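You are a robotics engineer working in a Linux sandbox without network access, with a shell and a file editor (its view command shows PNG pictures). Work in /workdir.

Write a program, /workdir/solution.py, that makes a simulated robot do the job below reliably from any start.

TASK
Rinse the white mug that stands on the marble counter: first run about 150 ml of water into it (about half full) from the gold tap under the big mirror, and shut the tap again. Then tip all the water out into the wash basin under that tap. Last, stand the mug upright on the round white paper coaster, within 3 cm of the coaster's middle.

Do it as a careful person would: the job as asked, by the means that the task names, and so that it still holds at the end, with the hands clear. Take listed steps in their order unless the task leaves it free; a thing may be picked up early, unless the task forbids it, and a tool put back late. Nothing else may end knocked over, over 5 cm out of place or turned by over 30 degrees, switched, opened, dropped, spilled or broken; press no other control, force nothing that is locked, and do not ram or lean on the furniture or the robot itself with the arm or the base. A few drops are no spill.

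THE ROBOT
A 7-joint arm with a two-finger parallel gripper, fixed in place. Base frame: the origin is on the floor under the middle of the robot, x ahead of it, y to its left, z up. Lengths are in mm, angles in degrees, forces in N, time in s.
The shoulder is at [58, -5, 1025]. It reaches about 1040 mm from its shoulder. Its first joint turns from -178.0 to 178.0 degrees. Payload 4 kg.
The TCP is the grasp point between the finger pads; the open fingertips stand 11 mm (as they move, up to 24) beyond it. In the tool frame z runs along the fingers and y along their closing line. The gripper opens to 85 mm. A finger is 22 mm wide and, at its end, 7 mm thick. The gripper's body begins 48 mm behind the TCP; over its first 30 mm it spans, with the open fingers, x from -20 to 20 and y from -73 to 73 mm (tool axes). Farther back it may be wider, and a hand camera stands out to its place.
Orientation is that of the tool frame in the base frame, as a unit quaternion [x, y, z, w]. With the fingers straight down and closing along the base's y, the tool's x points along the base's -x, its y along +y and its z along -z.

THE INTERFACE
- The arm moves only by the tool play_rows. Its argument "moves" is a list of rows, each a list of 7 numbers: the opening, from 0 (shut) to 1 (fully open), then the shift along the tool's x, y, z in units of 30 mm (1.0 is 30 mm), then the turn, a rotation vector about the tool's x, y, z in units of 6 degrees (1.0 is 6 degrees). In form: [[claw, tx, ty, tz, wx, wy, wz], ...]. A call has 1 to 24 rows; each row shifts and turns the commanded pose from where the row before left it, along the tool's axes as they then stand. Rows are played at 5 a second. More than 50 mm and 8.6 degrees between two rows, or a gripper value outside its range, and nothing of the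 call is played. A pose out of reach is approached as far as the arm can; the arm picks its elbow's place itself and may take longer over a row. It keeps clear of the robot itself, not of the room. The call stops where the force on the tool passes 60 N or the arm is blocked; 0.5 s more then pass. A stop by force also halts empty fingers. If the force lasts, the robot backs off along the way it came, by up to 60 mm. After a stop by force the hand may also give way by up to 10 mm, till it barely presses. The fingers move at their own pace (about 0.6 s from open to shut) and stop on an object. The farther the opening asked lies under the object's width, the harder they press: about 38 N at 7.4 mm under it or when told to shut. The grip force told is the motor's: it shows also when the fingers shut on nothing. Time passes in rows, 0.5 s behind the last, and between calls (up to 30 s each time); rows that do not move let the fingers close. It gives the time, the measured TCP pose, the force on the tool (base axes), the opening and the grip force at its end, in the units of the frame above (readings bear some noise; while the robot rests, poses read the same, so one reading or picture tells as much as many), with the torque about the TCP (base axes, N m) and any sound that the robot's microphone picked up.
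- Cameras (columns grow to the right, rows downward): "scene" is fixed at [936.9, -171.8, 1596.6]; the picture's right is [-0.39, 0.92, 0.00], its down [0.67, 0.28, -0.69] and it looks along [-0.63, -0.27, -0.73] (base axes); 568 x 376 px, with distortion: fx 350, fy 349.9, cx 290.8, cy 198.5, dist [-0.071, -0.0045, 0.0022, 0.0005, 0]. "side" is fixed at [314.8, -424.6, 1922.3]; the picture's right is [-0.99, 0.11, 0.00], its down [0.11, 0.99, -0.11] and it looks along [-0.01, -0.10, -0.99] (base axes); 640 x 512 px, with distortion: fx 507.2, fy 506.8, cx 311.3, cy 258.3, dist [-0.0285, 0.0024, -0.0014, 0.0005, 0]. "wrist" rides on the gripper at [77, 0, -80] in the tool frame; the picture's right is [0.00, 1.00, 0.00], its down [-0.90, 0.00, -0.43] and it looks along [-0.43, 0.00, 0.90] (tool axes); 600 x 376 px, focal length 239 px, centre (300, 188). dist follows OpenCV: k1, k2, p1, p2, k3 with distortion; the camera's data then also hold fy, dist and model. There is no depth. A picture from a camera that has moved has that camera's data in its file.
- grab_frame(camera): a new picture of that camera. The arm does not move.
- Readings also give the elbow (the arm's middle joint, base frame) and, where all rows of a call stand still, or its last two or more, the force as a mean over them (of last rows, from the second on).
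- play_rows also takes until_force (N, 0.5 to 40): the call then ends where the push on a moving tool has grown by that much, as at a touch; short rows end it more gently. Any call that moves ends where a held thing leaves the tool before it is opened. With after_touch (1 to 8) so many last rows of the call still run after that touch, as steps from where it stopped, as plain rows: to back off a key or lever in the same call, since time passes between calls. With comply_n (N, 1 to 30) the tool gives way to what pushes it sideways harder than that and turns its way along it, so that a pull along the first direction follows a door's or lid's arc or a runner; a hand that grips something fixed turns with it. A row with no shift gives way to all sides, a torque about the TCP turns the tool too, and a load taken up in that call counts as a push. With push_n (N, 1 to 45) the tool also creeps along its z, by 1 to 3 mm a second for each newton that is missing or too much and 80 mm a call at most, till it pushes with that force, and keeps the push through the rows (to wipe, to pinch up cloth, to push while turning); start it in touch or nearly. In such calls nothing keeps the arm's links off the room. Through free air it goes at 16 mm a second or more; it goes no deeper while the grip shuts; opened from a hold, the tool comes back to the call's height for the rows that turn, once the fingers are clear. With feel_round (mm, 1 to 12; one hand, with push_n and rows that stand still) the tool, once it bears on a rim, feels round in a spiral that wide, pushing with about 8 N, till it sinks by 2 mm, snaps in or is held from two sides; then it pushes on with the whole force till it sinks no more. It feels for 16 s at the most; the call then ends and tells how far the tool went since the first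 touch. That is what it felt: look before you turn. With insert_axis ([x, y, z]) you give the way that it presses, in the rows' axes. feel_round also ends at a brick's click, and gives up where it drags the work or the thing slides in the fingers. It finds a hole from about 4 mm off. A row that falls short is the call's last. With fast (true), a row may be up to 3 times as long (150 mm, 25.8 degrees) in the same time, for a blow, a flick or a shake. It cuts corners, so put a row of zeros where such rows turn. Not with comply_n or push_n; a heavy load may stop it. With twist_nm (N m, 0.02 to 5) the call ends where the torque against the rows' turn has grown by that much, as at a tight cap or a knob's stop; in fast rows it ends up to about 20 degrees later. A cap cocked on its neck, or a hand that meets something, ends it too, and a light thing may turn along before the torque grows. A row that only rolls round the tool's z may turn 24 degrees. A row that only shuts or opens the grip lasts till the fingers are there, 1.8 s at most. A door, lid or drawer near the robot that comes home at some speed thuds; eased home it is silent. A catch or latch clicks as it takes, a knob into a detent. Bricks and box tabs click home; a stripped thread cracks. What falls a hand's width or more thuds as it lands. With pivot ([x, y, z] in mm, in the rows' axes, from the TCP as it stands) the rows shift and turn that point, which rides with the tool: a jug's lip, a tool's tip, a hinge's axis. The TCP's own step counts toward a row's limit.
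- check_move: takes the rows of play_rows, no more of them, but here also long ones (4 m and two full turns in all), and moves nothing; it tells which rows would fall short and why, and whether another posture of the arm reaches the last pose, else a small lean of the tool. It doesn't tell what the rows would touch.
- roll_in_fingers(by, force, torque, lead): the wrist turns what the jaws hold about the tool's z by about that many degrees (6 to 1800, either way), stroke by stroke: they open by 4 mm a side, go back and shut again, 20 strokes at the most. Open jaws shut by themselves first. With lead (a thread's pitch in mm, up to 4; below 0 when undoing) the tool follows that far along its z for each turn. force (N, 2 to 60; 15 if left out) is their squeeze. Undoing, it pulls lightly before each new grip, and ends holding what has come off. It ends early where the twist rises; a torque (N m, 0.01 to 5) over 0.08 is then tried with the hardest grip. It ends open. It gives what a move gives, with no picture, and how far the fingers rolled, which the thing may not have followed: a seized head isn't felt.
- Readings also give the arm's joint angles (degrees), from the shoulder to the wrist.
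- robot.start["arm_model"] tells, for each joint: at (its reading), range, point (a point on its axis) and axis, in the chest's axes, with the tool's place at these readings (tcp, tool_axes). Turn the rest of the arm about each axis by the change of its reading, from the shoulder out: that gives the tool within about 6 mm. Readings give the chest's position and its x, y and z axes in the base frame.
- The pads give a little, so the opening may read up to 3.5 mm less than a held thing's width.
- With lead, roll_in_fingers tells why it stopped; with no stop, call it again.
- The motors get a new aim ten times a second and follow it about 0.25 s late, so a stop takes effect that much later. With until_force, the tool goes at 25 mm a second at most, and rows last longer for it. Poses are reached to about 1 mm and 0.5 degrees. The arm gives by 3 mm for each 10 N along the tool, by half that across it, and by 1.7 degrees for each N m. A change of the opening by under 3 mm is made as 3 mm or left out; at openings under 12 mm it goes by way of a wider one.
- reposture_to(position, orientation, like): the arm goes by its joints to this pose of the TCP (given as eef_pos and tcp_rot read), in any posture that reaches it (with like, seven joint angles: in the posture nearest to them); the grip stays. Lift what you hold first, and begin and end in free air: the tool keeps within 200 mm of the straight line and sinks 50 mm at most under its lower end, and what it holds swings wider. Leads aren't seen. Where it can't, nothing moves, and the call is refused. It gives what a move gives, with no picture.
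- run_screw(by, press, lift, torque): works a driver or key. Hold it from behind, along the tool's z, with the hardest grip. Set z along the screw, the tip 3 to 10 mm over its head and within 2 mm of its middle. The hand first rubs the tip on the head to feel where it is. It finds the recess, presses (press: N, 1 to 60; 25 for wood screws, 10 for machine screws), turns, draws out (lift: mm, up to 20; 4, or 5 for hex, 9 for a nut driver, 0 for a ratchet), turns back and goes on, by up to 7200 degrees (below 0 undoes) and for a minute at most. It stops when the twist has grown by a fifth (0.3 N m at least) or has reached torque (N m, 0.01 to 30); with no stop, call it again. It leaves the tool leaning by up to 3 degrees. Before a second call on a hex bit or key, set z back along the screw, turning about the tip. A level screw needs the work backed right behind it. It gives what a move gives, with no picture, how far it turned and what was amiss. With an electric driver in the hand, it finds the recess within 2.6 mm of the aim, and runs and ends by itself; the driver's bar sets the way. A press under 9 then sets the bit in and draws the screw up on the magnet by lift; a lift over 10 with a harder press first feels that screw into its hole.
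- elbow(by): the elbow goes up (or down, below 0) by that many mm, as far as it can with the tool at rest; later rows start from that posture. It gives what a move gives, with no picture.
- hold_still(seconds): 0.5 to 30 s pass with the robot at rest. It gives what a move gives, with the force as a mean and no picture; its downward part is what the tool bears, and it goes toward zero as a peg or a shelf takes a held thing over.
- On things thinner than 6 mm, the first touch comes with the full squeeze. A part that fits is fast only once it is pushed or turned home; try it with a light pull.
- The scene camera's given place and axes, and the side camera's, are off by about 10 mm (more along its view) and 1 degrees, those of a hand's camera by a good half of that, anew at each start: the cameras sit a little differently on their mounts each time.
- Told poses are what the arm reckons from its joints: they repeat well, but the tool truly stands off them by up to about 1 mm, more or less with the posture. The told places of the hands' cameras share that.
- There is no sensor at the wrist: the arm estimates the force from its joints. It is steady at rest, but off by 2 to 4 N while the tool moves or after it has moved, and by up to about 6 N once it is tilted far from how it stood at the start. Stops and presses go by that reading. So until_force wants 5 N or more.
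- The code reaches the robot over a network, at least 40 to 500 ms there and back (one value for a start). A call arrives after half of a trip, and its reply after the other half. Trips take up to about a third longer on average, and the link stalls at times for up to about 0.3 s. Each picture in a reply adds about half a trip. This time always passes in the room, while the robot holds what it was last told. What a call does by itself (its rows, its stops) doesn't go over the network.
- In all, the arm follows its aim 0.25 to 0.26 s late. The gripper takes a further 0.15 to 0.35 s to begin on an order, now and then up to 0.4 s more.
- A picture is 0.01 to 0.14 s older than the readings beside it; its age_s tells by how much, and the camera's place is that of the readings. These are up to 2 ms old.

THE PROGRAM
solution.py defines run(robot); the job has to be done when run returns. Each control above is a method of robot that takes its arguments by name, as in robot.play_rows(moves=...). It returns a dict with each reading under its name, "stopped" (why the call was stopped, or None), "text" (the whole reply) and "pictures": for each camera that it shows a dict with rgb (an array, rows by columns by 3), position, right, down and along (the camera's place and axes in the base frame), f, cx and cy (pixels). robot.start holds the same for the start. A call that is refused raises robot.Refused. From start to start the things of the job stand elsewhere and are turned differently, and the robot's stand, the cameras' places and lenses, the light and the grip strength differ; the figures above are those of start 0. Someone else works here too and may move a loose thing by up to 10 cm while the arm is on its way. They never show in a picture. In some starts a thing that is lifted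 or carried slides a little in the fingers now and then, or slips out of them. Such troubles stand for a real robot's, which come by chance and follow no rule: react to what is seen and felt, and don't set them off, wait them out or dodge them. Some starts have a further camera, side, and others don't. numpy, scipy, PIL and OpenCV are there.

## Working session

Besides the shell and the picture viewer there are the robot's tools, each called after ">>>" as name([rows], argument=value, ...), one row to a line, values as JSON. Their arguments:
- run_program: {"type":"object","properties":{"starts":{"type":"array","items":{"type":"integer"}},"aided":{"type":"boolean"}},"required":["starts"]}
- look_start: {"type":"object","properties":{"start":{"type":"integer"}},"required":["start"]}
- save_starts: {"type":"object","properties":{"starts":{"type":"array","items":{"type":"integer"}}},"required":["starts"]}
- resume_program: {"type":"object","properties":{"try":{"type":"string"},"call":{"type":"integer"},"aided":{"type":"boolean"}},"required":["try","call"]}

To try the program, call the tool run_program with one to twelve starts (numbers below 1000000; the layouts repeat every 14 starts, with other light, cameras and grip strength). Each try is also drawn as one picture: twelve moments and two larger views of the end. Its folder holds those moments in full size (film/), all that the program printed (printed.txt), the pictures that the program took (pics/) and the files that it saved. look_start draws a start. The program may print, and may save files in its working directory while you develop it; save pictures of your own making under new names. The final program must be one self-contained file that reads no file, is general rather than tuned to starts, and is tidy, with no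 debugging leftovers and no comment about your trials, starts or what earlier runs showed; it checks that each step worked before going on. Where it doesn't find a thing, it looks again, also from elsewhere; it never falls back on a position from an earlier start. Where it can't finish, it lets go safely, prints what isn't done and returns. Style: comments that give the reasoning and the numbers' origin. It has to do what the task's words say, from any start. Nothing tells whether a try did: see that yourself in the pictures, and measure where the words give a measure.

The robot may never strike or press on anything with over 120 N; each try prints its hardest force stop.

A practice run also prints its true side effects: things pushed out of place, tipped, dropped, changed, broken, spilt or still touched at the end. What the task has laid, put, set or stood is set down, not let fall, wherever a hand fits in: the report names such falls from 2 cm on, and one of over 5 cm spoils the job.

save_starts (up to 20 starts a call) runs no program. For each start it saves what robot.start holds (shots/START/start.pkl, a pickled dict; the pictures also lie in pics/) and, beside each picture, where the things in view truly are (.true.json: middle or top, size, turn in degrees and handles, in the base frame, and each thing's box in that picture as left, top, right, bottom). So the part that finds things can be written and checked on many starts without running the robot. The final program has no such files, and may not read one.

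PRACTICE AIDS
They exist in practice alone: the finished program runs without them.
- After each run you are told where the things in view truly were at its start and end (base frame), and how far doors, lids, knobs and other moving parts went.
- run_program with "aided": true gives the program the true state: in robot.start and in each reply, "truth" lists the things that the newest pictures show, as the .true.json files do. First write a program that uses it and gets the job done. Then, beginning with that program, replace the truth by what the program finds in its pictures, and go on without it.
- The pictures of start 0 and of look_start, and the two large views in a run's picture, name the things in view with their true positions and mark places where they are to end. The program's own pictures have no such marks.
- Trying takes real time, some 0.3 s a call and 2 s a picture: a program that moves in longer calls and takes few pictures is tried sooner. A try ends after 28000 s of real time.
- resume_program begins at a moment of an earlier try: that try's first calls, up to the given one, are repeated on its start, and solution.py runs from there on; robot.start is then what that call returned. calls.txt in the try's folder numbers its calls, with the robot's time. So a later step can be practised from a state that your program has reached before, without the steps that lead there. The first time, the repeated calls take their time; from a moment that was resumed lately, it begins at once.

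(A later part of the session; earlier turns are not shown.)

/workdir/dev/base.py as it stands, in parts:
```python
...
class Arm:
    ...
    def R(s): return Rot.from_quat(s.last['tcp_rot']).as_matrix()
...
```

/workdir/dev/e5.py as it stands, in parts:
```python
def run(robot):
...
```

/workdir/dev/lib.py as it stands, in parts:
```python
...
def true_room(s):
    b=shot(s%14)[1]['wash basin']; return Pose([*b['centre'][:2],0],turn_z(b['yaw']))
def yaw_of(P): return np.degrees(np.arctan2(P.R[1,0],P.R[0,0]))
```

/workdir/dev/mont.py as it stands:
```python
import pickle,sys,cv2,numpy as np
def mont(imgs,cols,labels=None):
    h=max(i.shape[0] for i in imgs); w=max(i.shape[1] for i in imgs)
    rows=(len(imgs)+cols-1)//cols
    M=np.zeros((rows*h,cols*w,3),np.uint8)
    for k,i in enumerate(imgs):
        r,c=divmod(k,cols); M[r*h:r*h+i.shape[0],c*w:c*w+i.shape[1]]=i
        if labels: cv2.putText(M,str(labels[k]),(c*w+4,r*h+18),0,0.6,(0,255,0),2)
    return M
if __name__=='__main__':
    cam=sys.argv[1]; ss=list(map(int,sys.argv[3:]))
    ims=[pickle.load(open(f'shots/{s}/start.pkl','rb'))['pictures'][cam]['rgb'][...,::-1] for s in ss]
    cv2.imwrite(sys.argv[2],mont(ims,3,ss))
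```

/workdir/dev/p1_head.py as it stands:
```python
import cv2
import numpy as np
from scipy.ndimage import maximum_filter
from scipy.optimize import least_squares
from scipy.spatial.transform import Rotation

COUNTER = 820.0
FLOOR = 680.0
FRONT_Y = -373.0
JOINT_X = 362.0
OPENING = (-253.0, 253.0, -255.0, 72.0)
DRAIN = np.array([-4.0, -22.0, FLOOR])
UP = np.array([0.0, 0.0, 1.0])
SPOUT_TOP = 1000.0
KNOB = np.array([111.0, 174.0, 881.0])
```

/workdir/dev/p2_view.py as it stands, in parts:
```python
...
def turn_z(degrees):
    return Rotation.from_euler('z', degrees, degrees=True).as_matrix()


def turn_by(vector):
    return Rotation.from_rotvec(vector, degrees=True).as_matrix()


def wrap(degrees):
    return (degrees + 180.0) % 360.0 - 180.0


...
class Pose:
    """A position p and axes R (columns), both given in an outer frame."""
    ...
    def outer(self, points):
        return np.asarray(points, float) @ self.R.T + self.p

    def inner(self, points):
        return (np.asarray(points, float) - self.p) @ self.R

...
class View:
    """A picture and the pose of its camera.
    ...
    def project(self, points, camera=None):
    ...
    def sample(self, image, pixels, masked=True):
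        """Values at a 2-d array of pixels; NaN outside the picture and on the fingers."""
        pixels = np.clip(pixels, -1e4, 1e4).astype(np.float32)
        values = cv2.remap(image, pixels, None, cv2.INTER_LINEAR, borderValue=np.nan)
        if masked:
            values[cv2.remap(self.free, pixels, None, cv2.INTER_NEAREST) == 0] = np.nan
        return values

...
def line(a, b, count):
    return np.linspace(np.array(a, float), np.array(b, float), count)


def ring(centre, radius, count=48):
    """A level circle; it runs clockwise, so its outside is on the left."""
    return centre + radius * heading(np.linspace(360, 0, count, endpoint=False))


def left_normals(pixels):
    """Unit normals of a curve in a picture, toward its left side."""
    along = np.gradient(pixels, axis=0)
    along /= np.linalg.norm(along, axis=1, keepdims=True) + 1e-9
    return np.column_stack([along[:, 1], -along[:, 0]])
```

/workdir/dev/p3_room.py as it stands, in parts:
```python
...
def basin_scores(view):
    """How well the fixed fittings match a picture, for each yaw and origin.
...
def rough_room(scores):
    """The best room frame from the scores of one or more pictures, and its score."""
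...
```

```bash
cd /workdir && cat dev/base.py dev/e4.py dev/lib.py dev/t_bundle.py dev/show.py dev/geo.py
```

```text
import numpy as np, cv2, pickle, time, json
from scipy.spatial.transform import Rotation as Rot
def rz(d): return Rot.from_euler('z',d,degrees=True).as_matrix()
def tool_frame(az, el, roll=0):
    """z along azimuth az, el below the horizontal; x (camera side) up/forward."""
    a,e=np.radians([az,el])
    z=np.array([np.cos(a)*np.cos(e),np.sin(a)*np.cos(e),-np.sin(e)])
    x=np.array([np.cos(a)*np.sin(e),np.sin(a)*np.sin(e),np.cos(e)])
    return np.column_stack([x,np.cross(z,x),z])@rz(roll)
class Arm:
    def __init__(s,robot):
        s.r=robot; s.last=robot.start; s.claw=1.0; s.n=0; s.log=[]; s.cp,s.cR=s.p,s.R
    @property
    def p(s): return np.array(s.last['eef_pos'],float)
    @property
    def R(s): return Rot.from_quat(s.last['tcp_rot']).as_matrix()
    def rows(s,p,R,step=45,turn=8):
        p0,R0=s.cp,s.cR
        rv=Rot.from_matrix(R0.T@R).as_rotvec(degrees=True)
        n=int(max(1,np.ceil(np.linalg.norm(p-p0)/step),np.ceil(np.linalg.norm(rv)/turn)))
        out=[]
        for i in range(n):
            Ri=R0@Rot.from_rotvec(rv*i/n,degrees=True).as_matrix()
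            out.append([s.claw,*(Ri.T@(p-p0)/n/30),*(rv/n/6)])
        return [[float(v) for v in r] for r in out]
    def go(s,p,R=None,step=45,turn=8,**k):
        p=np.array(p,float); R=s.cR if R is None else R
        rows=s.rows(p,R,step,turn)
        for i in range(0,len(rows),24):
            s.last=s.r.play_rows(moves=rows[i:i+24],**k)
            if s.last['stopped']: break
        s.cp,s.cR=(s.p,s.R) if s.last['stopped'] else (p,R)
        s.show('go',np.round(s.p-p,1))
        if s.last['stopped'] and not k: raise SystemExit('stopped')
        if np.linalg.norm(s.p-s.cp)>2: s.cp=s.p
        return s.last
    def jump(s,p,R,like=None):
        k={} if like is None else {'like':like}
        s.last=s.r.reposture_to(position=[float(v) for v in p],orientation=[float(v) for v in Rot.from_matrix(R).as_quat()],**k)
        s.cp,s.cR=np.array(p,float),R
        s.show('jump',np.round(s.p-p,1))
        if s.last['stopped']: raise SystemExit('stopped')
    def grip(s,c,n=1):
        s.claw=c; s.last=s.r.play_rows(moves=[[c,0,0,0,0,0,0]]*n); s.show('grip')
    def show(s,*a):
        l=s.last
        print(*a,'t',l['t'],l['eef_pos'],'F',l['wrist_force'],'T',l['torque'],'w',l['gripper_width'],l['finger_force'],'q',l['joint angles'],l['stopped'] or '', l.get('sound',''))
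    def look(s,cam='wrist',tag=''):
        r=s.r.grab_frame(camera=cam); pic=r['pictures'][cam]
        s.log.append(dict(pic=pic,tag=tag,cam=cam,p=s.p,R=s.R,truth=r.get('truth'),t=r.get('t')))
        pickle.dump(s.log,open('log.pkl','wb'))
        return pic
def things(r):
    t=r['truth']
    return {o['name']:o for o in t}
def posture(p,R):
    w=np.array(p,float)-309.5*R[:,2]-[58,-5,1025]
    a,b=420.8,314.3; d=np.linalg.norm(w)
    j4=np.degrees(np.arccos(np.clip((d*d-a*a-b*b)/(2*a*b),-1,1)))
    j1=np.degrees(np.arctan2(w[1],w[0]))
    j2=np.degrees(np.arctan2(np.hypot(w[0],w[1]),w[2])-np.arctan2(b*np.sin(np.radians(j4)),a+b*np.cos(np.radians(j4))))
    M=(rz(j1)@Rot.from_euler('y',j2+j4,degrees=True).as_matrix()).T@R@rz(180)
    u,j6,v=Rot.from_matrix(M).as_euler('ZYZ',degrees=True)
    return [float(round(x,1)) for x in (j1,j2,0,j4,-u,j6,-v)]
def setup(robot):
    A=Arm(robot); T=things(robot.start); b=T['wash basin']; yaw=b['yaw']; o=np.array([*b['centre'][:2],0]); B=rz(yaw)
    W=lambda *v:o+B@np.array(v,float)
    F=lambda az,el,roll=0:tool_frame(yaw+az,el,roll)
    return A,T,W,F
def flip(q):
    w=lambda a:(a+360)%360-180
    return [*q[:4],w(q[4]),-q[5],w(q[6])]
D=38
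def knob(A,W,F,a,b):
    K=W(111,174,881); R=F(90+a,50); A.claw=0.8
    p=W(130,-60,1080); A.jump(p,R,posture(p,R)); A.look(tag='knobview')
    A.go(K-150*R[:,2],R); A.go(K-60*R[:,2],R); A.look(tag='knobnear'); A.go(K-3*R[:,2],R,step=20); A.grip(0.4,1)
    R=F(90+b,50); A.go(K-3*R[:,2],R,turn=3,**({'twist_nm':0.6} if b<0 else {}))
    A.grip(0.8,1); A.go(K-150*R[:,2],R); A.go(p); A.look(tag='knobafter')
def mug(A,tag):
    A.look(tag=tag); m=[o for o in A.log[-1]['truth'] if o['name']=='mug']
    if m: m=m[0]; print('MUG',tag,m['centre'],'rel',np.round(A.R.T@(np.array(m['centre'])-A.p),0),m['yaw'],m['tilt'],'w',A.last['gripper_width'],A.last['finger_force'])
    return m
def pick(A,W,R,c,high=1080):
    A.claw=1
    p=c-80*R[:,2]; p[2]=high; A.jump(p,R,flip(posture(p,R))); m=mug(A,'above')
    M=np.array(m['centre'])+[0,0,48-D]
    A.go(M-80*R[:,2],R); m=mug(A,'pre'); M=np.array(m['centre'])+[0,0,48-D]
    A.go(M-80*R[:,2],R)
    A.go(M,R,until_force=8); mug(A,'at')
    A.grip(0,1); mug(A,'gripped')
    A.go(M+[0,0,30],step=20); mug(A,'lifted')
def weigh(A,n=2):
    r=A.r.hold_still(seconds=n); print('weigh',r['t'],r.get('mean force'))
def run(robot):
    A,T,W,F=setup(robot)
    A.go([*A.p[:2],1180])
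    sh=F(0,0)[:,2],F(90,0)[:,2]; rel=np.array([58,-5,0])-W(0,0,0); sx,sy=rel@sh[0],rel@sh[1]
    rad=np.degrees(np.arctan2(-sy,-sx)); az=rad+35; print('shoulder',sx,sy,rad)
    p,R=W(0,-200,1150),F(90,60); A.jump(p,R,posture(p,R)); A.look(tag='s1')
    p,R=W(-380,-200,1150),F(120,62); A.jump(p,R,posture(p,R)); A.look(tag='s2')
    knob(A,W,F,0,20)
    R=F(165,45)
    pick(A,W,R,np.array(T['mug']['centre'],float))
    A.go(W(-80,-130,920),F(az,45)); mug(A,'carry')
    u=np.array([np.cos(np.radians(az)),np.sin(np.radians(az)),0]); out=np.array([10,0,800])-75*u
    A.go(W(*out),F(az,45)); mug(A,'empty')
    A.go(W(*out),F(az,22)); mug(A,'tilt')
    A.go(W(*(np.array([10,0,800])+5*u)))
    for i in range(5): weigh(A,1)
    mug(A,'in')
    A.go(W(*out)); mug(A,'out'); A.go(A.cp,F(az,45)); mug(A,'level')
    A.go(W(-40,-125,790)); A.go(W(-40,-125,725),until_force=6); mug(A,'down'); A.grip(1); m=mug(A,'released'); A.go(A.cp-80*A.cR[:,2]); mug(A,'parked')
    A.go([*A.cp[:2],1080]); R=A.cR
    knob(A,W,F,20,-5)
    pick(A,W,R,np.array(m['centre'],float),1050)
    A.go(W(-40,-110,840)); mug(A,'prepour')
    lim=A.last["joints allow a turn about the tool's z of"]; s=1 if lim[0]>-lim[1] else -1; print(lim)
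    for e,r in ((30,40),(20,70),(15,95),(15,120),(12,150)):
        A.go(A.cp,F(az,e,s*r),turn=4); mug(A,'pour%d'%r); A.look('side')
    weigh(A,2)
    A.go(A.cp,F(az,15,s*75)); A.go(A.cp,F(az,45)); mug(A,'poured')
    A.go(W(-80,-130,930)); C=np.array(T['right coaster']['top']); R=F(165,45); d=R[:,2]*[1,1,0]/.707
    A.go(C+[0,0,110]-110*d,R); mug(A,'seecoaster')
    A.go(C+[0,0,95]); A.go(C+[0,0,50],until_force=6); mug(A,'down2'); A.grip(1); A.go(A.cp-80*A.cR[:,2]); mug(A,'end'); A.go(A.cp+[0,0,100]); mug(A,'end2')
import glob,pickle,json,sys,time
exec(''.join(open(f).read() for f in sorted(glob.glob('/workdir/dev/p[0-9]_*.py'))))
sys.path.insert(0,'/workdir/dev')
from mont import mont
def shot(s):
    d=pickle.load(open(f'/workdir/shots/{s}/start.pkl','rb')); T={}
    for f in glob.glob(f'/workdir/shots/{s}/pics/*.true.json'):
        for o in json.load(open(f))['things']: T[o['name']]=o
    return d,T
def true_room(s):
    b=shot(s%14)[1]['wash basin']; return Pose([*b['centre'][:2],0],turn_z(b['yaw']))
def yaw_of(P): return np.degrees(np.arctan2(P.R[1,0],P.R[0,0]))
from lib import *
runs=[(f'008_start{s}',s) for s in (1,3,5,7,9,16,22,25)]
data=[]
for r,s in runs:
    L=pickle.load(open(f'../runs/{r}/log.pkl','rb'))
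    data.append((true_room(s),[View(l['pic'],Pose(l['p'],l['R'])) for l in L]))
G=dict(front=-373,joint=362,l=-253,r=253,n=-255,f=72,sl=-253,sr=253,sn=-255,sf=72,sz=800,dx=-4,dy=-22,dz=680,dr=18,fy=42.6,fz=8,fo=49,kz=886,kh=25,back=280)
names=list(G)
def curves(g,cam):
    z=820; C=[('front',line((-700,g['front'],z),(340,g['front'],z),60),'step'),('joint',line((g['joint'],-350,z),(g['joint'],80,z),25),'line'),
      ('drain',ring(np.array([g['dx'],g['dy'],g['dz']]),g['dr'],24),'step')]
    if cam[0]>-150: C+=[('l',line((g['l'],-240,z),(g['l'],60,z),25),'step'),('sl',line((g['sl'],-240,g['sz']),(g['sl'],60,g['sz']),25),'line')]
    if cam[0]<150: C+=[('r',line((g['r'],60,z),(g['r'],-240,z),25),'step'),('sr',line((g['sr'],-240,g['sz']),(g['sr'],60,g['sz']),25),'line')]
    if cam[1]<-30: C+=[('f',line((-240,g['f'],z),(240,g['f'],z),30),'step'),('sf',line((-240,g['sf'],g['sz']),(240,g['sf'],g['sz']),30),'line')]
    if cam[1]>-150: C+=[('n',line((240,g['n'],z),(-240,g['n'],z),30),'step'),('sn',line((-240,g['sn'],g['sz']),(240,g['sn'],g['sz']),30),'line')]
    if cam[1]>0 and cam[0]>50:
        h=g['kh']; c=[(-h,-h),(-h,h),(h,h),(h,-h)]
        for i in range(4):
            a,b=np.array(c[i]),np.array(c[(i+1)%4]); C.append(('knob',line((*(a*.85+b*.15+[111,174]),g['kz']),(*(a*.15+b*.85+[111,174]),g['kz']),8),'either'))
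    return C
def fingers(g):
    y=g['fy']; return [('pad',line((-11,-y,-2),(-11,-y,-18),10),'step'),('pad',line((-11,y,-18),(-11,y,-2),10),'step'),
      ('tip',line((11,-g['fo']+1,g['fz']),(11,-y-1,g['fz']),5),'step'),('tip',line((11,y+1,g['fz']),(11,g['fo']-1,g['fz']),5),'step')]
def allpix(x,i):
    g=dict(zip(names,x[:len(names)])); m=x[len(names)+6*i:][:6]; M=Pose(m[:3],turn_by(m[3:])); room,views=data[i]; out=[]
    for k,v in enumerate(views):
        cam=v.camera@M
        for n,P,kind in curves(g,room.inner(v.camera.p)): out.append((v,n,v.project(room.outer(P),cam),kind,True))
        if k<2:
            for n,P,kind in fingers(g): out.append((v,n,v.project(v.tool.outer(P),cam),kind,False))
    return out
x=np.r_[list(G.values()),np.zeros(6*len(data))].astype(float); x0=x.copy()
for it,reach in enumerate((16,10,5,3,2.5,2.5)):
    obs=[]
    for i in range(len(data)):
        o=[]
        for v,n,px,kind,mk in allpix(x,i):
            N=left_normals(px); off,c=v.edges(px,N,reach,kind,mk); w=(c>0.04)*1.0
            if it<2 and n not in('front','joint','pad','tip','drain'): w*=0
            o.append((n,px+off[:,None]*N,N,w))
        obs.append(o)
    def res1(x,i): return np.concatenate([((a[2]-o[1])*o[2]).sum(1)*o[3] for a,o in zip(allpix(x,i),obs[i])])
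    def res(x): return np.concatenate([res1(x,i) for i in range(len(data))]+[(x-x0)[:len(names)]/(5 if it>1 else .3),(x[len(names):].reshape(-1,6)/[6,6,6,.7,.7,.7]).ravel()])
    x=least_squares(res,x,loss='cauchy',f_scale=max(.5,reach/5),max_nfev=8,x_scale='jac').x
print(dict(zip(names,x.round(1).tolist()))); print(x[len(names):].reshape(-1,6).round(2))
st={}
for i in range(len(data)):
    for a,o in zip(allpix(x,i),obs[i]): st.setdefault(o[0],[]).extend((((a[2]-o[1])*o[2]).sum(1))[o[3]>0])
print({k:(len(v),round(float(np.median(np.abs(v))),2)) for k,v in st.items()})
pickle.dump({r[0]:x[len(names)+6*i:][:6] for i,r in enumerate(runs)},open('mounts.pkl','wb'))
ims={}
for a,o in zip(allpix(x,1),obs[1]):
    im=ims.setdefault(id(a[0]),cv2.cvtColor(np.clip(np.exp(a[0].light)*1.3,0,255).astype(np.uint8),cv2.COLOR_GRAY2BGR))
    for p,w in zip(a[2],o[3]):
        if np.abs(p).max()<1000: cv2.circle(im,tuple(np.round(p).astype(int)),1,(0,255,0) if w else (0,0,255),-1)
ims=list(ims.values()); cv2.imwrite('../view/a.png',mont([ims[i] for i in(0,1,2,4,6,7)],3))
import pickle,cv2,sys
sys.path.insert(0,'dev')
from mont import mont
ims=[];labs=[]
for a in sys.argv[2:]:
    run,tags=a.split(':')
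    L=pickle.load(open(f'runs/{run}/log.pkl','rb'))
    for t in tags.split(','):
        if t.isdigit(): l=L[int(t)]
        else:
            name,_,k=t.partition('#'); l=[x for x in L if x['tag']==name][int(k or 0)]
        ims.append(l['pic']['rgb'][...,::-1]); labs.append(run[4:]+' '+t)
cv2.imwrite('view/a.png',mont(ims,int(sys.argv[1]),labs))
import numpy as np, pickle, cv2
from scipy.spatial.transform import Rotation as Rot
from scipy.optimize import least_squares
def rz(d): return Rot.from_euler('z',d,degrees=True).as_matrix()
def proj(pic,P):
    P=np.asarray(P,float); d=P-pic['position']
    x=d@pic['right']; y=d@pic['down']; z=d@pic['along']
    x=x/z;y=y/z
    if 'dist' in pic:
        k1,k2,p1,p2,k3=pic['dist']; r=x*x+y*y; g=1+k1*r+k2*r*r+k3*r**3
        x,y=x*g+2*p1*x*y+p2*(r+2*x*x), y*g+p1*(r+2*y*y)+2*p2*x*y
    return np.stack([pic['cx']+pic['f']*x,pic['cy']+pic.get('fy',pic['f'])*y],-1)
def tri(obs):
    A=np.zeros((3,3));b=np.zeros(3)
    for pic,(u,v) in obs:
        d=pic['along']+pic['right']*(u-pic['cx'])/pic['f']+pic['down']*(v-pic['cy'])/pic['f']; d/=np.linalg.norm(d)
        M=np.eye(3)-np.outer(d,d);A+=M;b+=M@pic['position']
    P=np.linalg.solve(A,b)
    return P,[np.round(proj(p,P)-uv,1).tolist() for p,uv in obs]
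def crop(pic,u0,v0,u1,v1,k=4,gain=1.0):
    im=pic['rgb'][v0:v1,u0:u1,::-1]
    im=cv2.resize(im,None,fx=k,fy=k,interpolation=cv2.INTER_CUBIC); im=np.clip(im*gain,0,255).astype(np.uint8)
    for u in range((u0+19)//20*20,u1,20):
        x=int((u-u0+.5)*k); cv2.line(im,(x,0),(x,8),(0,255,0)); cv2.putText(im,str(u),(x-12,20),0,.4,(0,255,0))
    for v in range((v0+19)//20*20,v1,20):
        y=int((v-v0+.5)*k); cv2.line(im,(0,y),(8,y),(0,255,0)); cv2.putText(im,str(v),(10,y+4),0,.4,(0,255,0))
    return im
def ortho(pic,o,yaw,z,x0,x1,y0,y1,res):
    X,Y=np.meshgrid(np.arange(x0,x1,res),np.arange(y1,y0,-res))
    P=np.stack([X,Y,np.full(X.shape,z)],-1)@rz(yaw).T+o
    uv=proj(pic,P).astype(np.float32); uv[((P-pic['position'])@pic['along'])<10]=-5
    im=cv2.remap(pic['rgb'][...,::-1],uv[...,0],uv[...,1],cv2.INTER_CUBIC)
    im=np.clip(im*1.4,0,255).astype(np.uint8)
    for x in range(int(np.ceil(x0/100))*100,x1,100):
        u=int((x-x0)/res); cv2.line(im,(u,0),(u,8),(0,255,0)); cv2.putText(im,str(x),(u-12,20),0,.4,(0,255,0))
    for y in range(int(np.ceil(y0/100))*100,y1,100):
        v=int((y1-y)/res); cv2.line(im,(0,v),(8,v),(0,255,0)); cv2.putText(im,str(y),(10,v+4),0,.4,(0,255,0))
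    return im
```

View /workdir/start0/pics/000_scene.png

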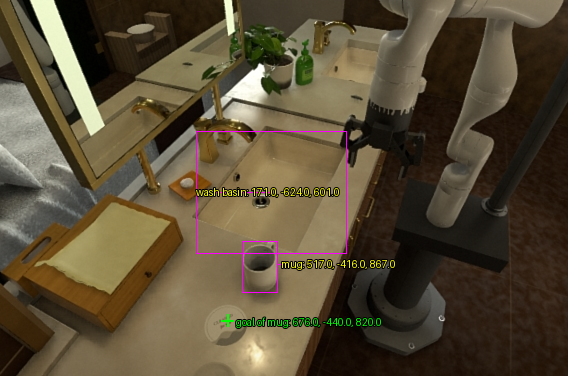

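```bash
cd /workdir && python3 dev/show.py 3 008_start1:0,1,2,3,4,7 007_start0:above,pre,at && cat dev/e5.py && cat shots/0/pics/000_scene.true.json | head -c 2500
```

```text
def run(robot):
    A,T,W,F=setup(robot); A.show=lambda *a:None
    A.go([*A.p[:2],1180])
    def see(tag,x,y,z,az,el,jump=True):
        p,R=W(x,y,z),F(az,el)
        if jump: A.jump(p,R,posture(p,R))
        else: A.go(p,R)
        A.look(tag=tag)
    see('v1',0,-200,1150,90,60)
    see('v2',-100,-150,1100,150,60)
    see('v3',-400,-170,1120,150,55)
    see('v2b',-100,-150,1100,130,60)
    see('v4',130,-60,1080,90,50)
    see('v5',111,78,996,90,50,False)
    see('v6',111,135,927,90,50,False)
    A.go(W(111,78,996));A.go(W(130,-60,1080))
    see('v7',90,-110,1000,130,35,False)
{"time_s": 0.0, "things": [{"name": "mug", "centre": [517.0, -416.0, 867.0], "size": [116.0, 78.0, 95.0], "yaw": 180.0, "tilt": 0, "foot_top_z": [820.0, 915.0], "handles": [[463.0, -416.0, 875.0]], "box": [242, 241, 277, 292]}, {"name": "wash basin", "centre": [171.0, -624.0, 601.0], "size": [556.0, 559.0, 398.0], "yaw": 180.0, "tilt": 0, "foot_top_z": [402.0, 800.0], "box": [196, 131, 346, 253]}, {"name": "right coaster", "top": [676.0, -440.0, 820.0], "size": [96.0, 96.0], "yaw": 164.0}]}
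```

View /workdir/view/a.png

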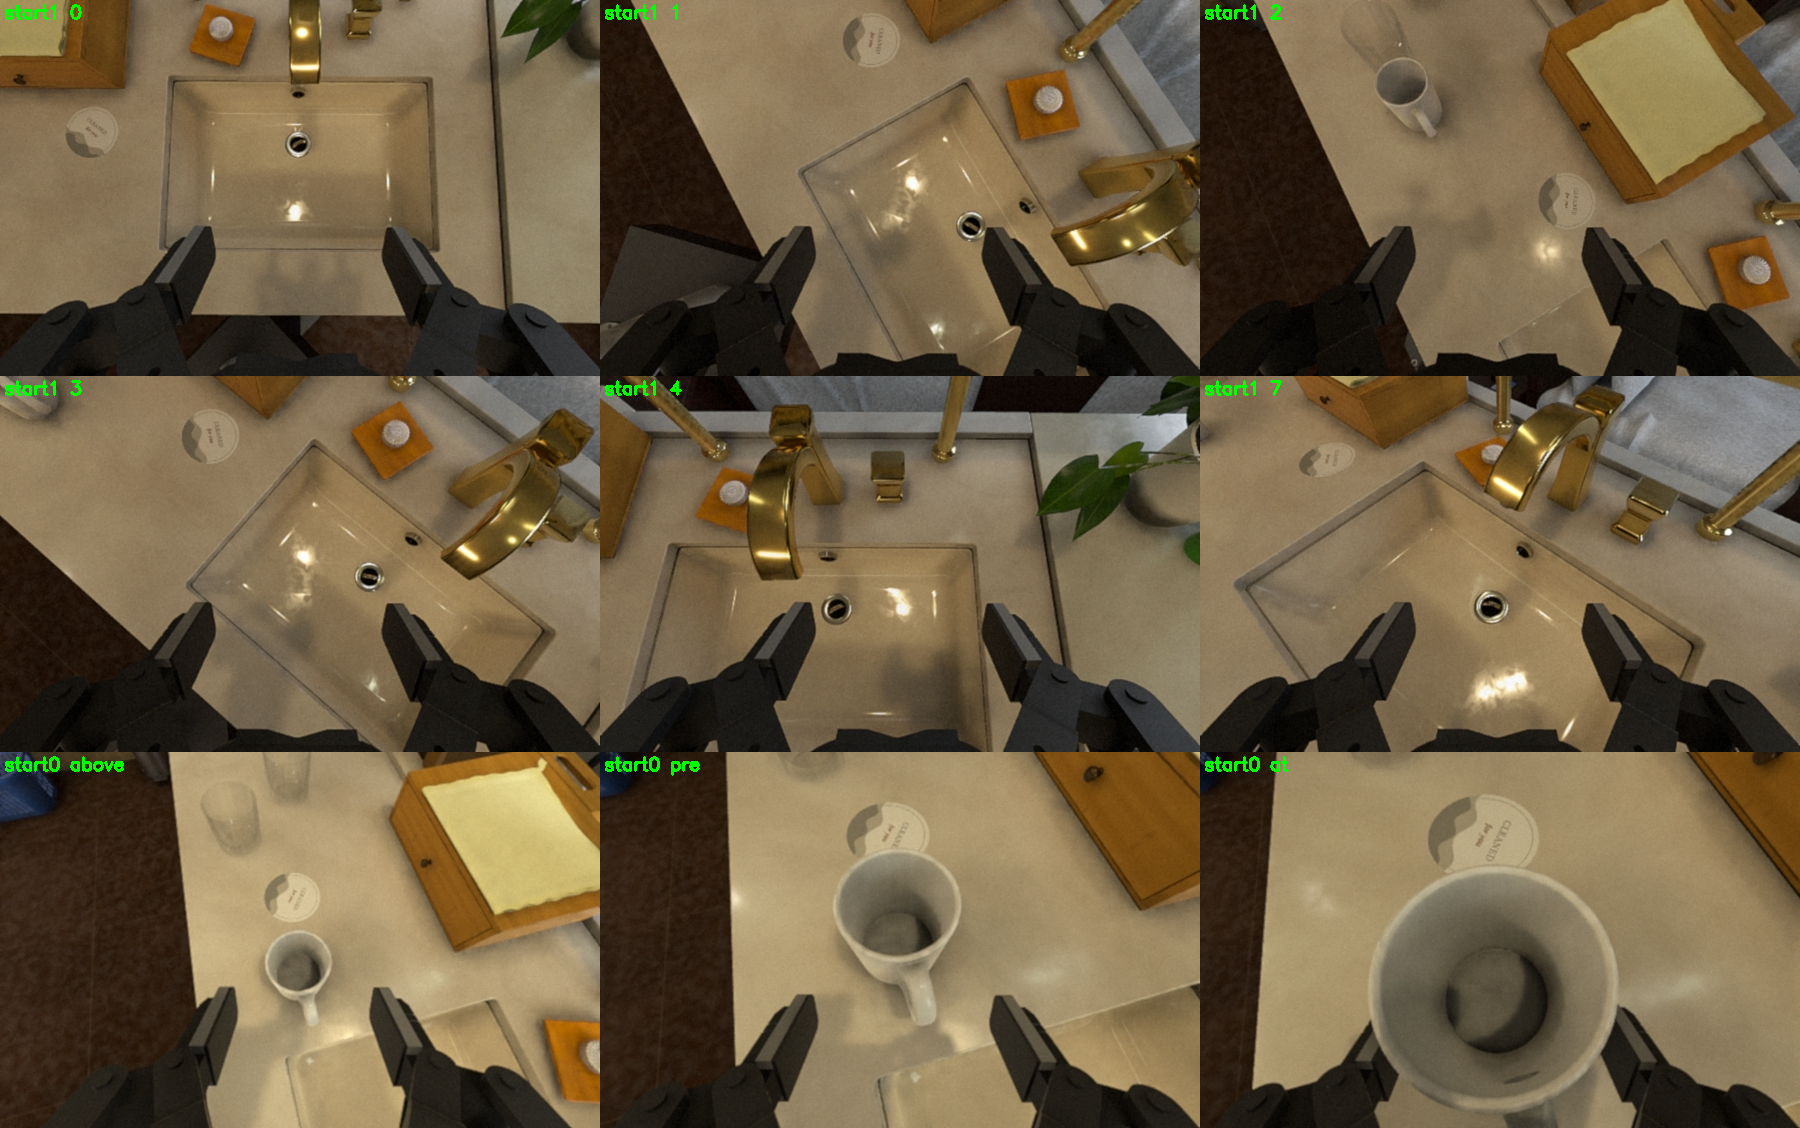

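```bash
cd /workdir && grep -h MUG runs/007_start12/printed.txt | cut -c1-130; echo; grep -h MUG runs/007_start0/printed.txt | cut -c1-130; python3 dev/show.py 3 007_start0:gripped,empty,tilt,in,out,level,parked,pour70,poured 007_start12:level,parked,seecoaster
```

```text
MUG above [413.0, 435.0, 867.0] rel [-110.    0.  190.] -90.0 0 w 68.2 0.0
MUG pre [443.0, 514.0, 867.0] rel [ 52.   8. 146.] -88.0 0 w 85.0 0.1
MUG at [444.0, 514.0, 868.0] rel [-7.  0.  7.] -90.0 0 w 85.0 0.0
MUG gripped [448.0, 514.0, 867.0] rel [-7.  4.  9.] -92.0 0 w 77.3 22.4
MUG lifted [448.0, 513.0, 896.0] rel [-6.  4.  8.] -92.0 0 w 77.3 22.6
MUG carry [498.0, 148.0, 910.0] rel [-7.  5.  8.] -124.0 0 w 77.3 22.6
MUG empty [577.0, 11.0, 787.0] rel [-4.  4. 13.] -125.0 2 w 74.9 22.8
MUG tilt [580.0, 14.0, 791.0] rel [-4.  4. 12.] -124.0 21 w 74.9 22.4
MUG in [638.0, 69.0, 791.0] rel [-4.  4. 13.] -123.0 21 w 74.9 22.0
MUG out [579.0, 15.0, 791.0] rel [-5.  4. 13.] -124.0 21 w 74.9 22.8
MUG level [577.0, 13.0, 788.0] rel [-3.  4. 14.] -124.0 2 w 74.9 22.6
MUG down [507.0, 113.0, 728.0] rel [-4.  4. 13.] -124.0 0 w 74.9 22.4
MUG released [507.0, 113.0, 727.0] rel [-4.  4. 15.] -124.0 0 w 85.0 0.1
MUG parked [507.0, 113.0, 727.0] rel [-4.  4. 95.] -124.0 0 w 85.0 0.1
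MUG above [507.0, 113.0, 727.0] rel [-189.    0.  268.] -124.0 0 w 68.2 0.1
MUG pre [507.0, 113.0, 727.0] rel [-8.  1. 87.] -124.0 0 w 85.0 0.0
MUG at [507.0, 113.0, 727.0] rel [-7.  1.  7.] -124.0 0 w 85.0 0.0
MUG gripped [509.0, 113.0, 727.0] rel [-7.  3.  8.] -126.0 0 w 77.3 22.9
MUG lifted [510.0, 111.0, 757.0] rel [-6.  4.  8.] -126.0 0 w 77.3 23.3
MUG prepour [517.0, 109.0, 830.0] rel [-7.  4.  8.] -126.0 0 w 77.3 22.6
MUG pour40 [515.0, 114.0, 830.0] rel [-7.  4.  8.] -155.0 34 w 77.3 22.6
MUG pour70 [515.0, 118.0, 832.0] rel [-6.  4.  8.] -173.0 62 w 77.3 22.9
MUG pour95 [515.0, 120.0, 835.0] rel [-6.  4.  8.] 178.0 83 w 77.3 22.4
MUG pour120 [515.0, 121.0, 838.0] rel [-6.  4.  8.] 175.0 99 w 77.3 22.5
MUG pour150 [516.0, 122.0, 842.0] rel [-6.  4.  9.] -179.0 117 w 77.3 22.1
MUG poured [517.0, 109.0, 830.0] rel [-7.  3.  8.] -126.0 0 w 77.3 22.4
MUG seecoaster [573.0, 480.0, 919.0] rel [-5.  4. 12.] -92.0 1 w 75.6 19.3
MUG down2 [602.0, 587.0, 868.0] rel [-4.  3. 12.] -92.0 0 w 75.6 19.0
MUG end [602.0, 587.0, 868.0] rel [-4.  5. 91.] -92.0 0 w 84.7 0.0
MUG end2 [602.0, 587.0, 868.0] rel [-74.   5. 161.] -92.0 0 w 84.7 0.1

MUG above [517.0, -416.0, 867.0] rel [-111.    0.  190.] 180.0 0 w 68.5 0.0
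MUG pre [517.0, -416.0, 867.0] rel [-7.  1. 87.] 180.0 0 w 85.1 0.1
MUG at [517.0, -416.0, 867.0] rel [-6.  0.  7.] 180.0 0 w 85.1 0.1
MUG gripped [517.0, -419.0, 867.0] rel [-7.  4.  8.] 178.0 0 w 77.1 37.7
MUG lifted [517.0, -420.0, 896.0] rel [-6.  4.  8.] 178.0 0 w 77.1 37.6
MUG carry [249.0, -497.0, 910.0] rel [-6.  4.  7.] 148.0 0 w 77.1 36.8
MUG empty [106.0, -575.0, 790.0] rel [-6.  4.  8.] 148.0 0 w 77.1 37.0
MUG tilt [110.0, -577.0, 791.0] rel [-7.  4.  8.] 149.0 23 w 77.1 37.5
MUG in [165.0, -633.0, 791.0] rel [-6.  4.  8.] 149.0 23 w 77.1 37.8
MUG out [108.0, -577.0, 792.0] rel [-6.  4.  7.] 149.0 23 w 77.1 37.5
MUG level [106.0, -575.0, 790.0] rel [-7.  4.  8.] 148.0 0 w 77.1 37.8
MUG down [209.0, -503.0, 728.0] rel [-5.  5.  8.] 148.0 0 w 77.1 37.7
MUG released [209.0, -503.0, 727.0] rel [-6.  4.  8.] 148.0 0 w 85.1 0.1
MUG parked [209.0, -503.0, 727.0] rel [-6.  5. 88.] 148.0 0 w 85.1 0.2
MUG above [209.0, -503.0, 727.0] rel [-190.    1.  267.] 148.0 0 w 68.5 0.0
MUG pre [209.0, -503.0, 727.0] rel [-8.  1. 87.] 148.0 0 w 85.1 0.0
MUG at [209.0, -503.0, 727.0] rel [-7. -0.  7.] 148.0 0 w 85.1 0.1
MUG gripped [208.0, -506.0, 727.0] rel [-7.  3.  9.] 146.0 0 w 77.1 38.1
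MUG lifted [207.0, -506.0, 756.0] rel [-6.  3.  8.] 146.0 0 w 77.1 37.7
MUG prepour [209.0, -518.0, 829.0] rel [-7.  3.  9.] 146.0 0 w 77.1 37.5
MUG pour40 [215.0, -515.0, 830.0] rel [-7.  2.  9.] 117.0 34 w 77.1 36.9
MUG pour70 [218.0, -516.0, 832.0] rel [-6.  3.  8.] 99.0 61 w 77.1 37.0
MUG pour95 [221.0, -515.0, 836.0] rel [-7.  2.  8.] 90.0 83 w 77.1 37.5
MUG pour120 [222.0, -515.0, 839.0] rel [-6.  3.  8.] 87.0 99 w 77.1 36.8
MUG pour150 [221.0, -517.0, 843.0] rel [-7.  3.  8.] 94.0 117 w 77.1 36.6
MUG poured [209.0, -518.0, 830.0] rel [-6.  3.  9.] 146.0 0 w 77.1 37.2
MUG seecoaster [569.0, -415.0, 920.0] rel [-7.  3.  8.] 176.0 0 w 77.1 37.2
MUG down2 [676.0, -443.0, 868.0] rel [-7.  3.  9.] 176.0 0 w 77.1 36.9
MUG end [676.0, -444.0, 868.0] rel [-6.  4. 88.] 176.0 0 w 85.1 0.0
MUG end2 [676.0, -444.0, 868.0] rel [-76.   4. 159.] 176.0 0 w 85.1 0.0
```

View /workdir/view/a.png

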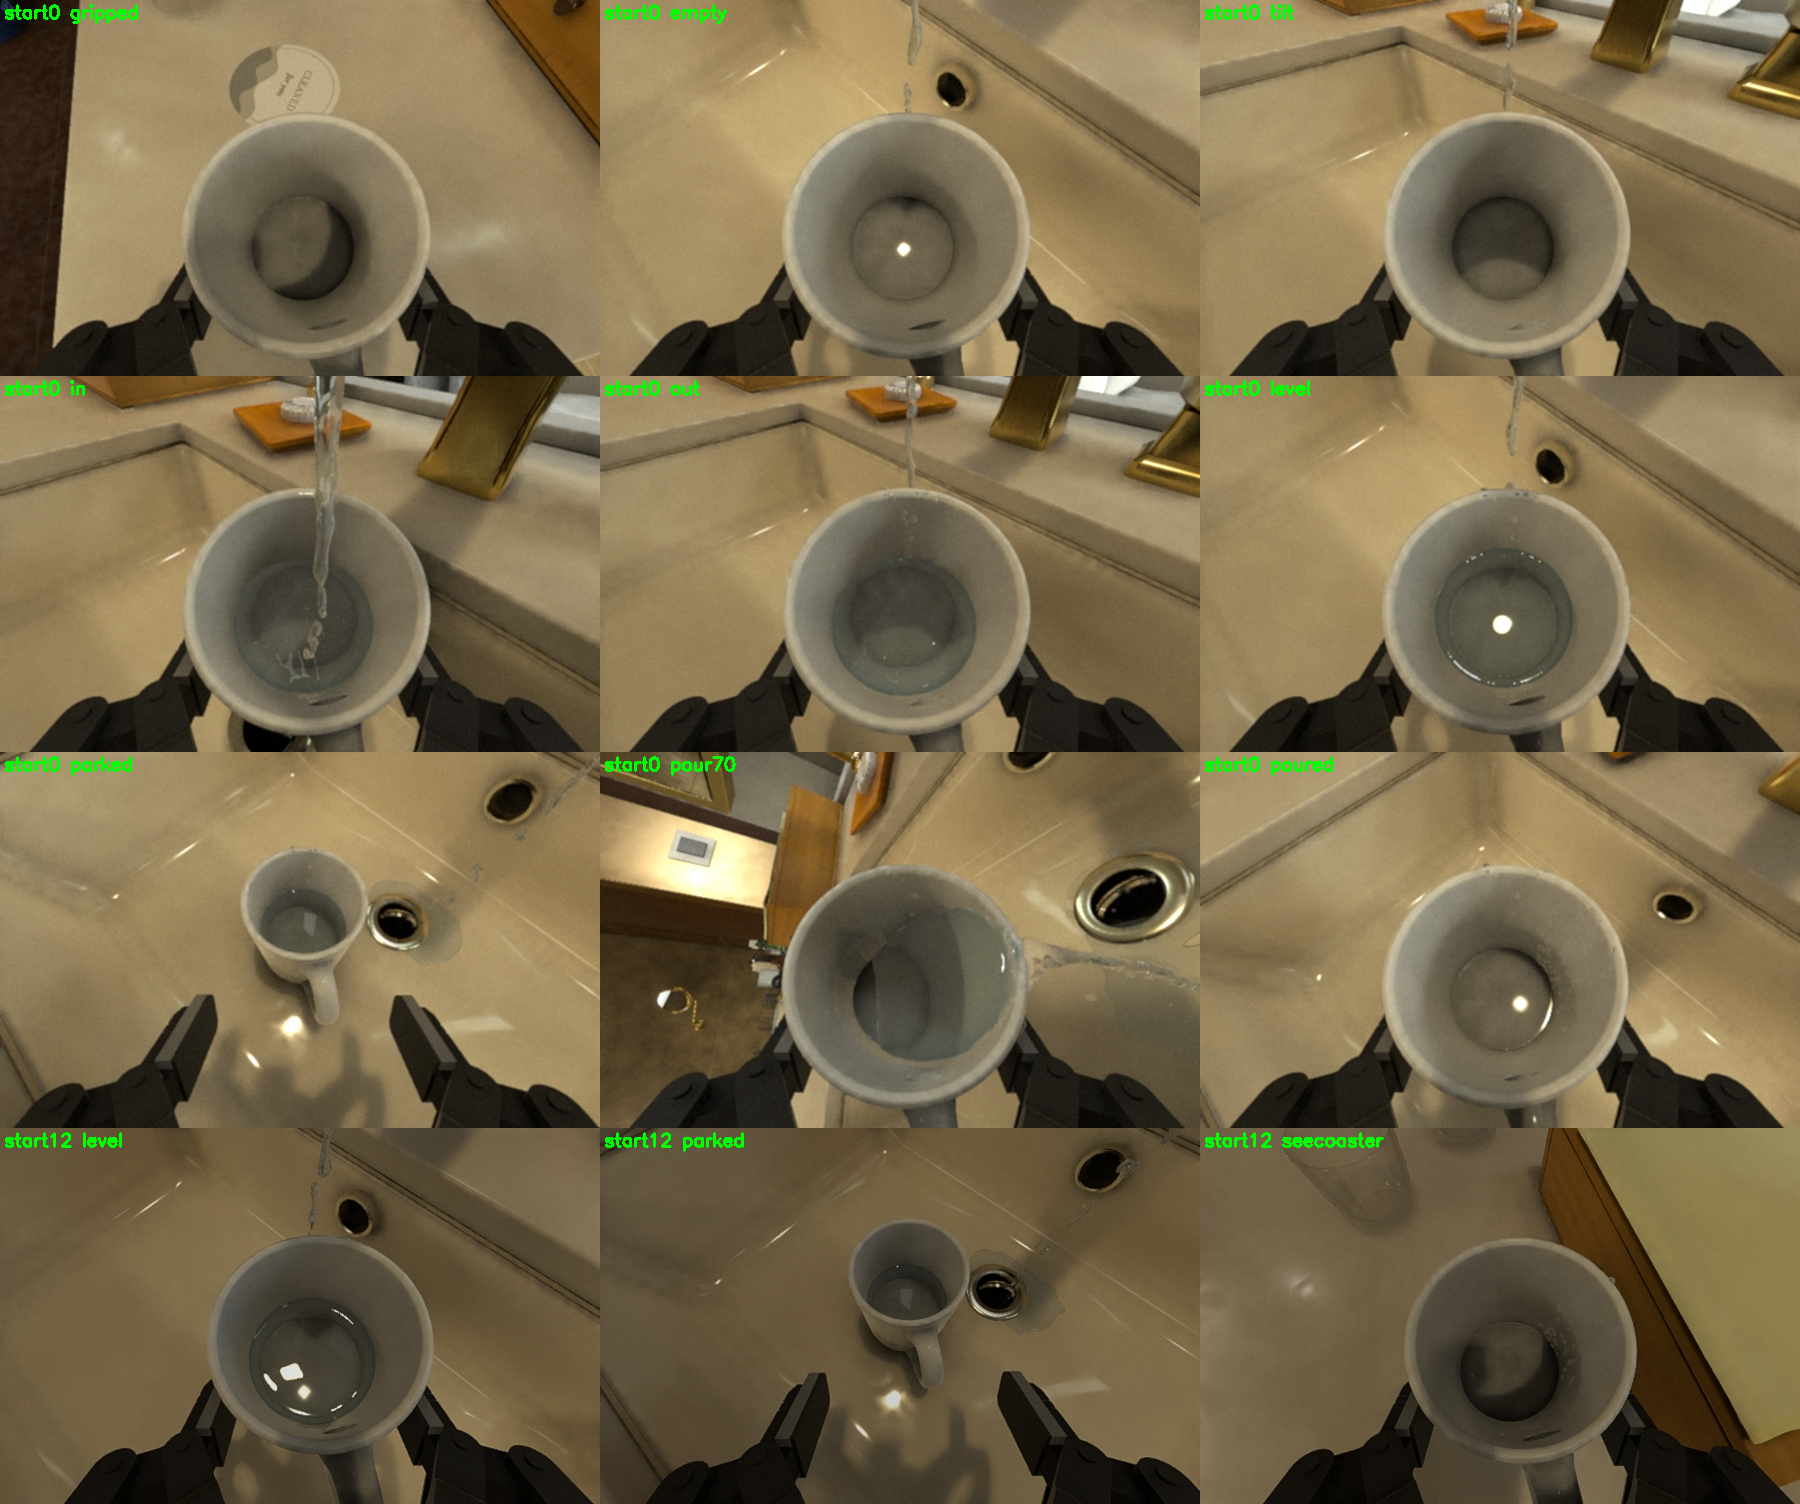

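```bash
cd /workdir && python3 - <<'E'
import re
s=open('dev/p1_head.py').read()
s=s.replace('FRONT_Y = -373.0','FRONT_Y = -368.3').replace('JOINT_X = 362.0','JOINT_X = 372.0').replace('(-253.0, 253.0, -255.0, 72.0)','(-256.7, 256.7, -255.0, 77.0)').replace('[-4.0, -22.0, FLOOR]','[-4.5, -20.0, 678.0]')
s+='SEAM = 800.7\nDRAIN_RADIUS = 20.9\n'
open('dev/p1_head.py','w').write(s)
E
cat > dev/p4_fit.py <<'E'


# ---------------------------------------------------------------- fitting the room

def fittings(eye):
    """The fixed edges that a camera at this place sees well: (name, points, kind).

    A wall of the basin counts only where the camera looks at its face.
    """
    left, right, near, far = OPENING
    edges = [('front', line((-700, FRONT_Y, COUNTER), (340, FRONT_Y, COUNTER), 60), 'step'),
             ('joint', line((JOINT_X, -350, COUNTER), (JOINT_X, 80, COUNTER), 25), 'line'),
             ('drain', ring(DRAIN, DRAIN_RADIUS, 24), 'step')]
    walls = [(eye[0] > left + 100, (left, near + 15), (left, far - 15)),
             (eye[0] < right - 100, (right, far - 15), (right, near + 15)),
             (eye[1] < far - 100, (left + 15, far), (right - 15, far))]
    for facing, a, b in walls:
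        if facing:
            edges.append(('wall', line((*a, COUNTER), (*b, COUNTER), 25), 'step'))
            edges.append(('seam', line((*a, SEAM), (*b, SEAM), 25), 'line'))
    return edges


# Lower and front edges of the open finger pads (tool frame), dark on their right.
PAD_EDGES = [line((-11, -43.3, -2), (-11, -43.3, -18), 10), line((-11, 43.3, -18), (-11, 43.3, -2), 10),
             line((11, -48, 8.4), (11, -44.3, 8.4), 5), line((11, 44.3, 8.4), (11, 48, 8.4), 5)]


def fit_room(views, room, mount):
    """Fit the room's place and the wrist camera's true seat to wrist pictures.

    The camera is told to about 6 mm and 0.7 degrees only, too little for a mug
    that leaves 3.5 mm beside each finger. The fingers in the picture tie it to
    the hand, and the fittings from several sides settle the rest.
    Returns the room, the mount and the share of the edge points that match.
    """
    def unpack(x):
        return Pose(room.p + [x[0], x[1], 0], room.R @ turn_z(x[2])), Pose(x[3:6], turn_by(x[6:]))

    curves = [(view, *edge) for view in views for edge in fittings(room.inner(view.camera.p))]
    curves += [(view, 'pad', view.tool.outer(points), 'step') for view in views[:2] for points in PAD_EDGES]

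    def drawn(x):
        place, seat = unpack(x)
        return [view.project(points if name == 'pad' else place.outer(points), view.camera @ seat)
                for view, name, points, _ in curves]

    def misfit(x, found, normals, weights):
        errors = ((np.vstack(drawn(x)) - found) * normals).sum(1) * weights
        return np.concatenate([errors, x[:3] / [50, 50, 5], x[3:6] / 6, x[6:] / 0.7])

    x = np.concatenate([np.zeros(3), mount.p, Rotation.from_matrix(mount.R).as_rotvec(degrees=True)])
    for reach in (20, 10, 5, 3, 2.5):
        found, normals, weights, in_sight = [], [], [], []
        for (view, name, _, kind), pixels in zip(curves, drawn(x)):
            across = left_normals(pixels)
            offset, contrast = view.edges(pixels, across, reach, kind, masked=name != 'pad')
            # A wall's top and its seam lie a few pixels apart: they join once the fit is close.
            weights.append((contrast > 0.04) * (reach <= 5 or name not in ('wall', 'seam')))
            found.append(pixels + offset[:, None] * across)
            normals.append(across)
            in_sight.append(np.isfinite(view.sample(view.light, pixels[None], name != 'pad')[0]))
        found, normals, weights = np.vstack(found), np.vstack(normals), np.concatenate(weights)
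        fit = least_squares(misfit, x, args=(found, normals, weights), loss='cauchy',
                            f_scale=max(0.5, reach / 5), x_scale='jac', max_nfev=12)
        x = fit.x
    matched = weights & (np.abs(fit.fun[:len(weights)]) < 1.0)
    return (*unpack(x), matched.sum() / max(np.concatenate(in_sight).sum(), 100))
E
cat > dev/t_fit.py <<'E'
from lib import *
M=pickle.load(open('mounts.pkl','rb')); out={}
for r,s in [(f'008_start{s}',s) for s in (1,3,5,7,9,16,22,25)]+[('007_start0',0),('007_start12',12),('007_start8',8)]:
    L=pickle.load(open(f'../runs/{r}/log.pkl','rb')); V=[View(l['pic'],Pose(l['p'],l['R'])) for l in L[:8] if l['cam']=='wrist']
    T=true_room(s); t=time.time()
    room,sc,_=rough_room([basin_scores(V[0])]); e=lambda R:np.round([*T.inner(R.p)[:2],wrap(yaw_of(R)-yaw_of(T))],1)
    I=Pose(np.zeros(3),np.eye(3))
    r1,m1,q1=fit_room(V[:1],room,I)
    use=[0,1,2,4] if r[2]=='8' else [0,1,2,3]
    r2,m2,q2=fit_room([V[i] for i in use],r1,m1)
    mv=lambda m:np.r_[m.p,Rotation.from_matrix(m.R).as_rotvec(degrees=True)]
    print(r,round(sc,1),e(room),e(r1),round(q1,2),e(r2),round(q2,2),(mv(m2)-M.get(r,0)).round(1),round(time.time()-t,1))
    out[r]=(r2.p,r2.R,m2.p,m2.R)
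pickle.dump(out,open('fits.pkl','wb'))
E
cd dev && python3 t_fit.py
```

```text
008_start1 4.9 [ 0.8 -2.7  1. ] [-1.9  0.7  0.2] 0.84 [-0.7  0.1  0. ] 0.76 [-0.   0.1  0.   0.1 -0.  -0. ] 3.6
008_start3 4.8 [-5. -4.  0.] [-0.5  1.2 -0. ] 0.84 [-0.6  0.9 -0. ] 0.84 [ 0.1 -0.   0.1  0.1 -0.   0. ] 3.4
008_start5 5.0 [-1. -8.  0.] [-1.1  0.4  0.1] 0.9 [ 0.4 -0.3 -0.1] 0.85 [ 0.1 -0.1 -0.1 -0.1  0.   0.1] 3.5
008_start7 4.9 [ 3. -4.  0.] [ 0.9  2.2 -0.1] 0.87 [ 1.4 -0.1 -0. ] 0.78 [-0.  -0.2 -0.1 -0.1  0.1  0.1] 3.8
008_start9 4.8 [ 1. -2.  0.] [0.5 2.1 0. ] 0.84 [1.2 0.3 0.1] 0.81 [-0.5 -0.5 -0.4 -0.2  0.1 -0.1] 2.6
008_start16 5.0 [ 5. -2. -0.] [-0.5  0.9  0.1] 0.88 [ 0.2 -0.1  0. ] 0.84 [-0.1 -0.2 -0.2 -0.1  0.  -0.1] 2.1
008_start22 5.0 [  9.7 -18.6   2. ] [10.1  1.4 -2.8] 0.82 [-0.3  0.5  0. ] 0.87 [-0.1 -0.  -0.1  0.  -0.  -0. ] 3.4
008_start25 4.9 [-1. -6.  0.] [-1.3  0.3  0.2] 0.87 [-0.3  0.1  0. ] 0.81 [-0.6  0.1 -0.1  0.   0.  -0. ] 2.4
007_start0 5.0 [  9. -12.   0.] [-0.8  1.1 -0. ] 0.84 [-1.3 -0.6  0.1] 0.76 [-2.2 -3.9 -2.4  0.1 -0.  -0.2] 3.5
007_start12 5.0 [ 11. -12.  -0.] [-2.4  0.9  0.3] 0.86 [-0.7  0.1  0.1] 0.81 [-6.5 -5.9 -4.5 -0.4  0.2  0.3] 4.6
007_start8 4.9 [-1. -4. -0.] [-4.1  1.8  0.8] 0.86 [0.6 0.3 0.1] 0.81 [ 1.7 -3.4 -6.5 -0.2  0.4  0.2] 3.3
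```

```bash
cd /workdir
cat > dev/t_rim.py <<'E'
from lib import *
Fi=pickle.load(open('fits.pkl','rb'))
def load(r):
    L=pickle.load(open(f'../runs/{r}/log.pkl','rb')); f=Fi[r]; out={}
    for l in L:
        if l['cam']!='wrist': continue
        v=View(l['pic'],Pose(l['p'],l['R'])); v.camera=v.camera@Pose(f[2],f[3]); v.rgb=l['pic']['rgb']; v.truth={o['name']:o for o in (l['truth'] or [])}
        k=l['tag']
        while k in out: k+="'"
        out[k]=v
    return Pose(f[0],f[1]),out
if __name__=='__main__':
  ims=[]
  for r,tags in (('007_start0',('above','pre','at')),('007_start8',('above','pre','at')),('007_start12',('above','pre','at')),('008_start1',('v3',)),('008_start3',('v3',)),('008_start5',('v3',))):
    room,V=load(r)
    for t in tags:
        v=V[t]; m=v.truth['mug']; c=np.array(m['centre'],float); h=np.array(m['handles'][0])-c; h[2]=0; h/=np.linalg.norm(h); s=np.cross(UP,h)
        a=np.arange(-80,80,.4); X,Y=np.meshgrid(a,-a); P=c*[1,1,0]+[0,0,915]+X[...,None]*h+Y[...,None]*s
        px=v.project(P).astype(np.float32); im=cv2.remap(v.rgb[...,::-1],px,None,cv2.INTER_CUBIC); im=np.clip(im*1.4,0,255).astype(np.uint8)
        cv2.drawMarker(im,(200,200),(0,0,255),0,10); cv2.circle(im,(int(200-19/.4),200),int(39/.4),(0,255,0),1)
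        ims.append(im)
  cv2.imwrite('../view/a.png',mont(ims,4))
E
cd dev && python3 t_rim.py
```

```text
(no output)
```

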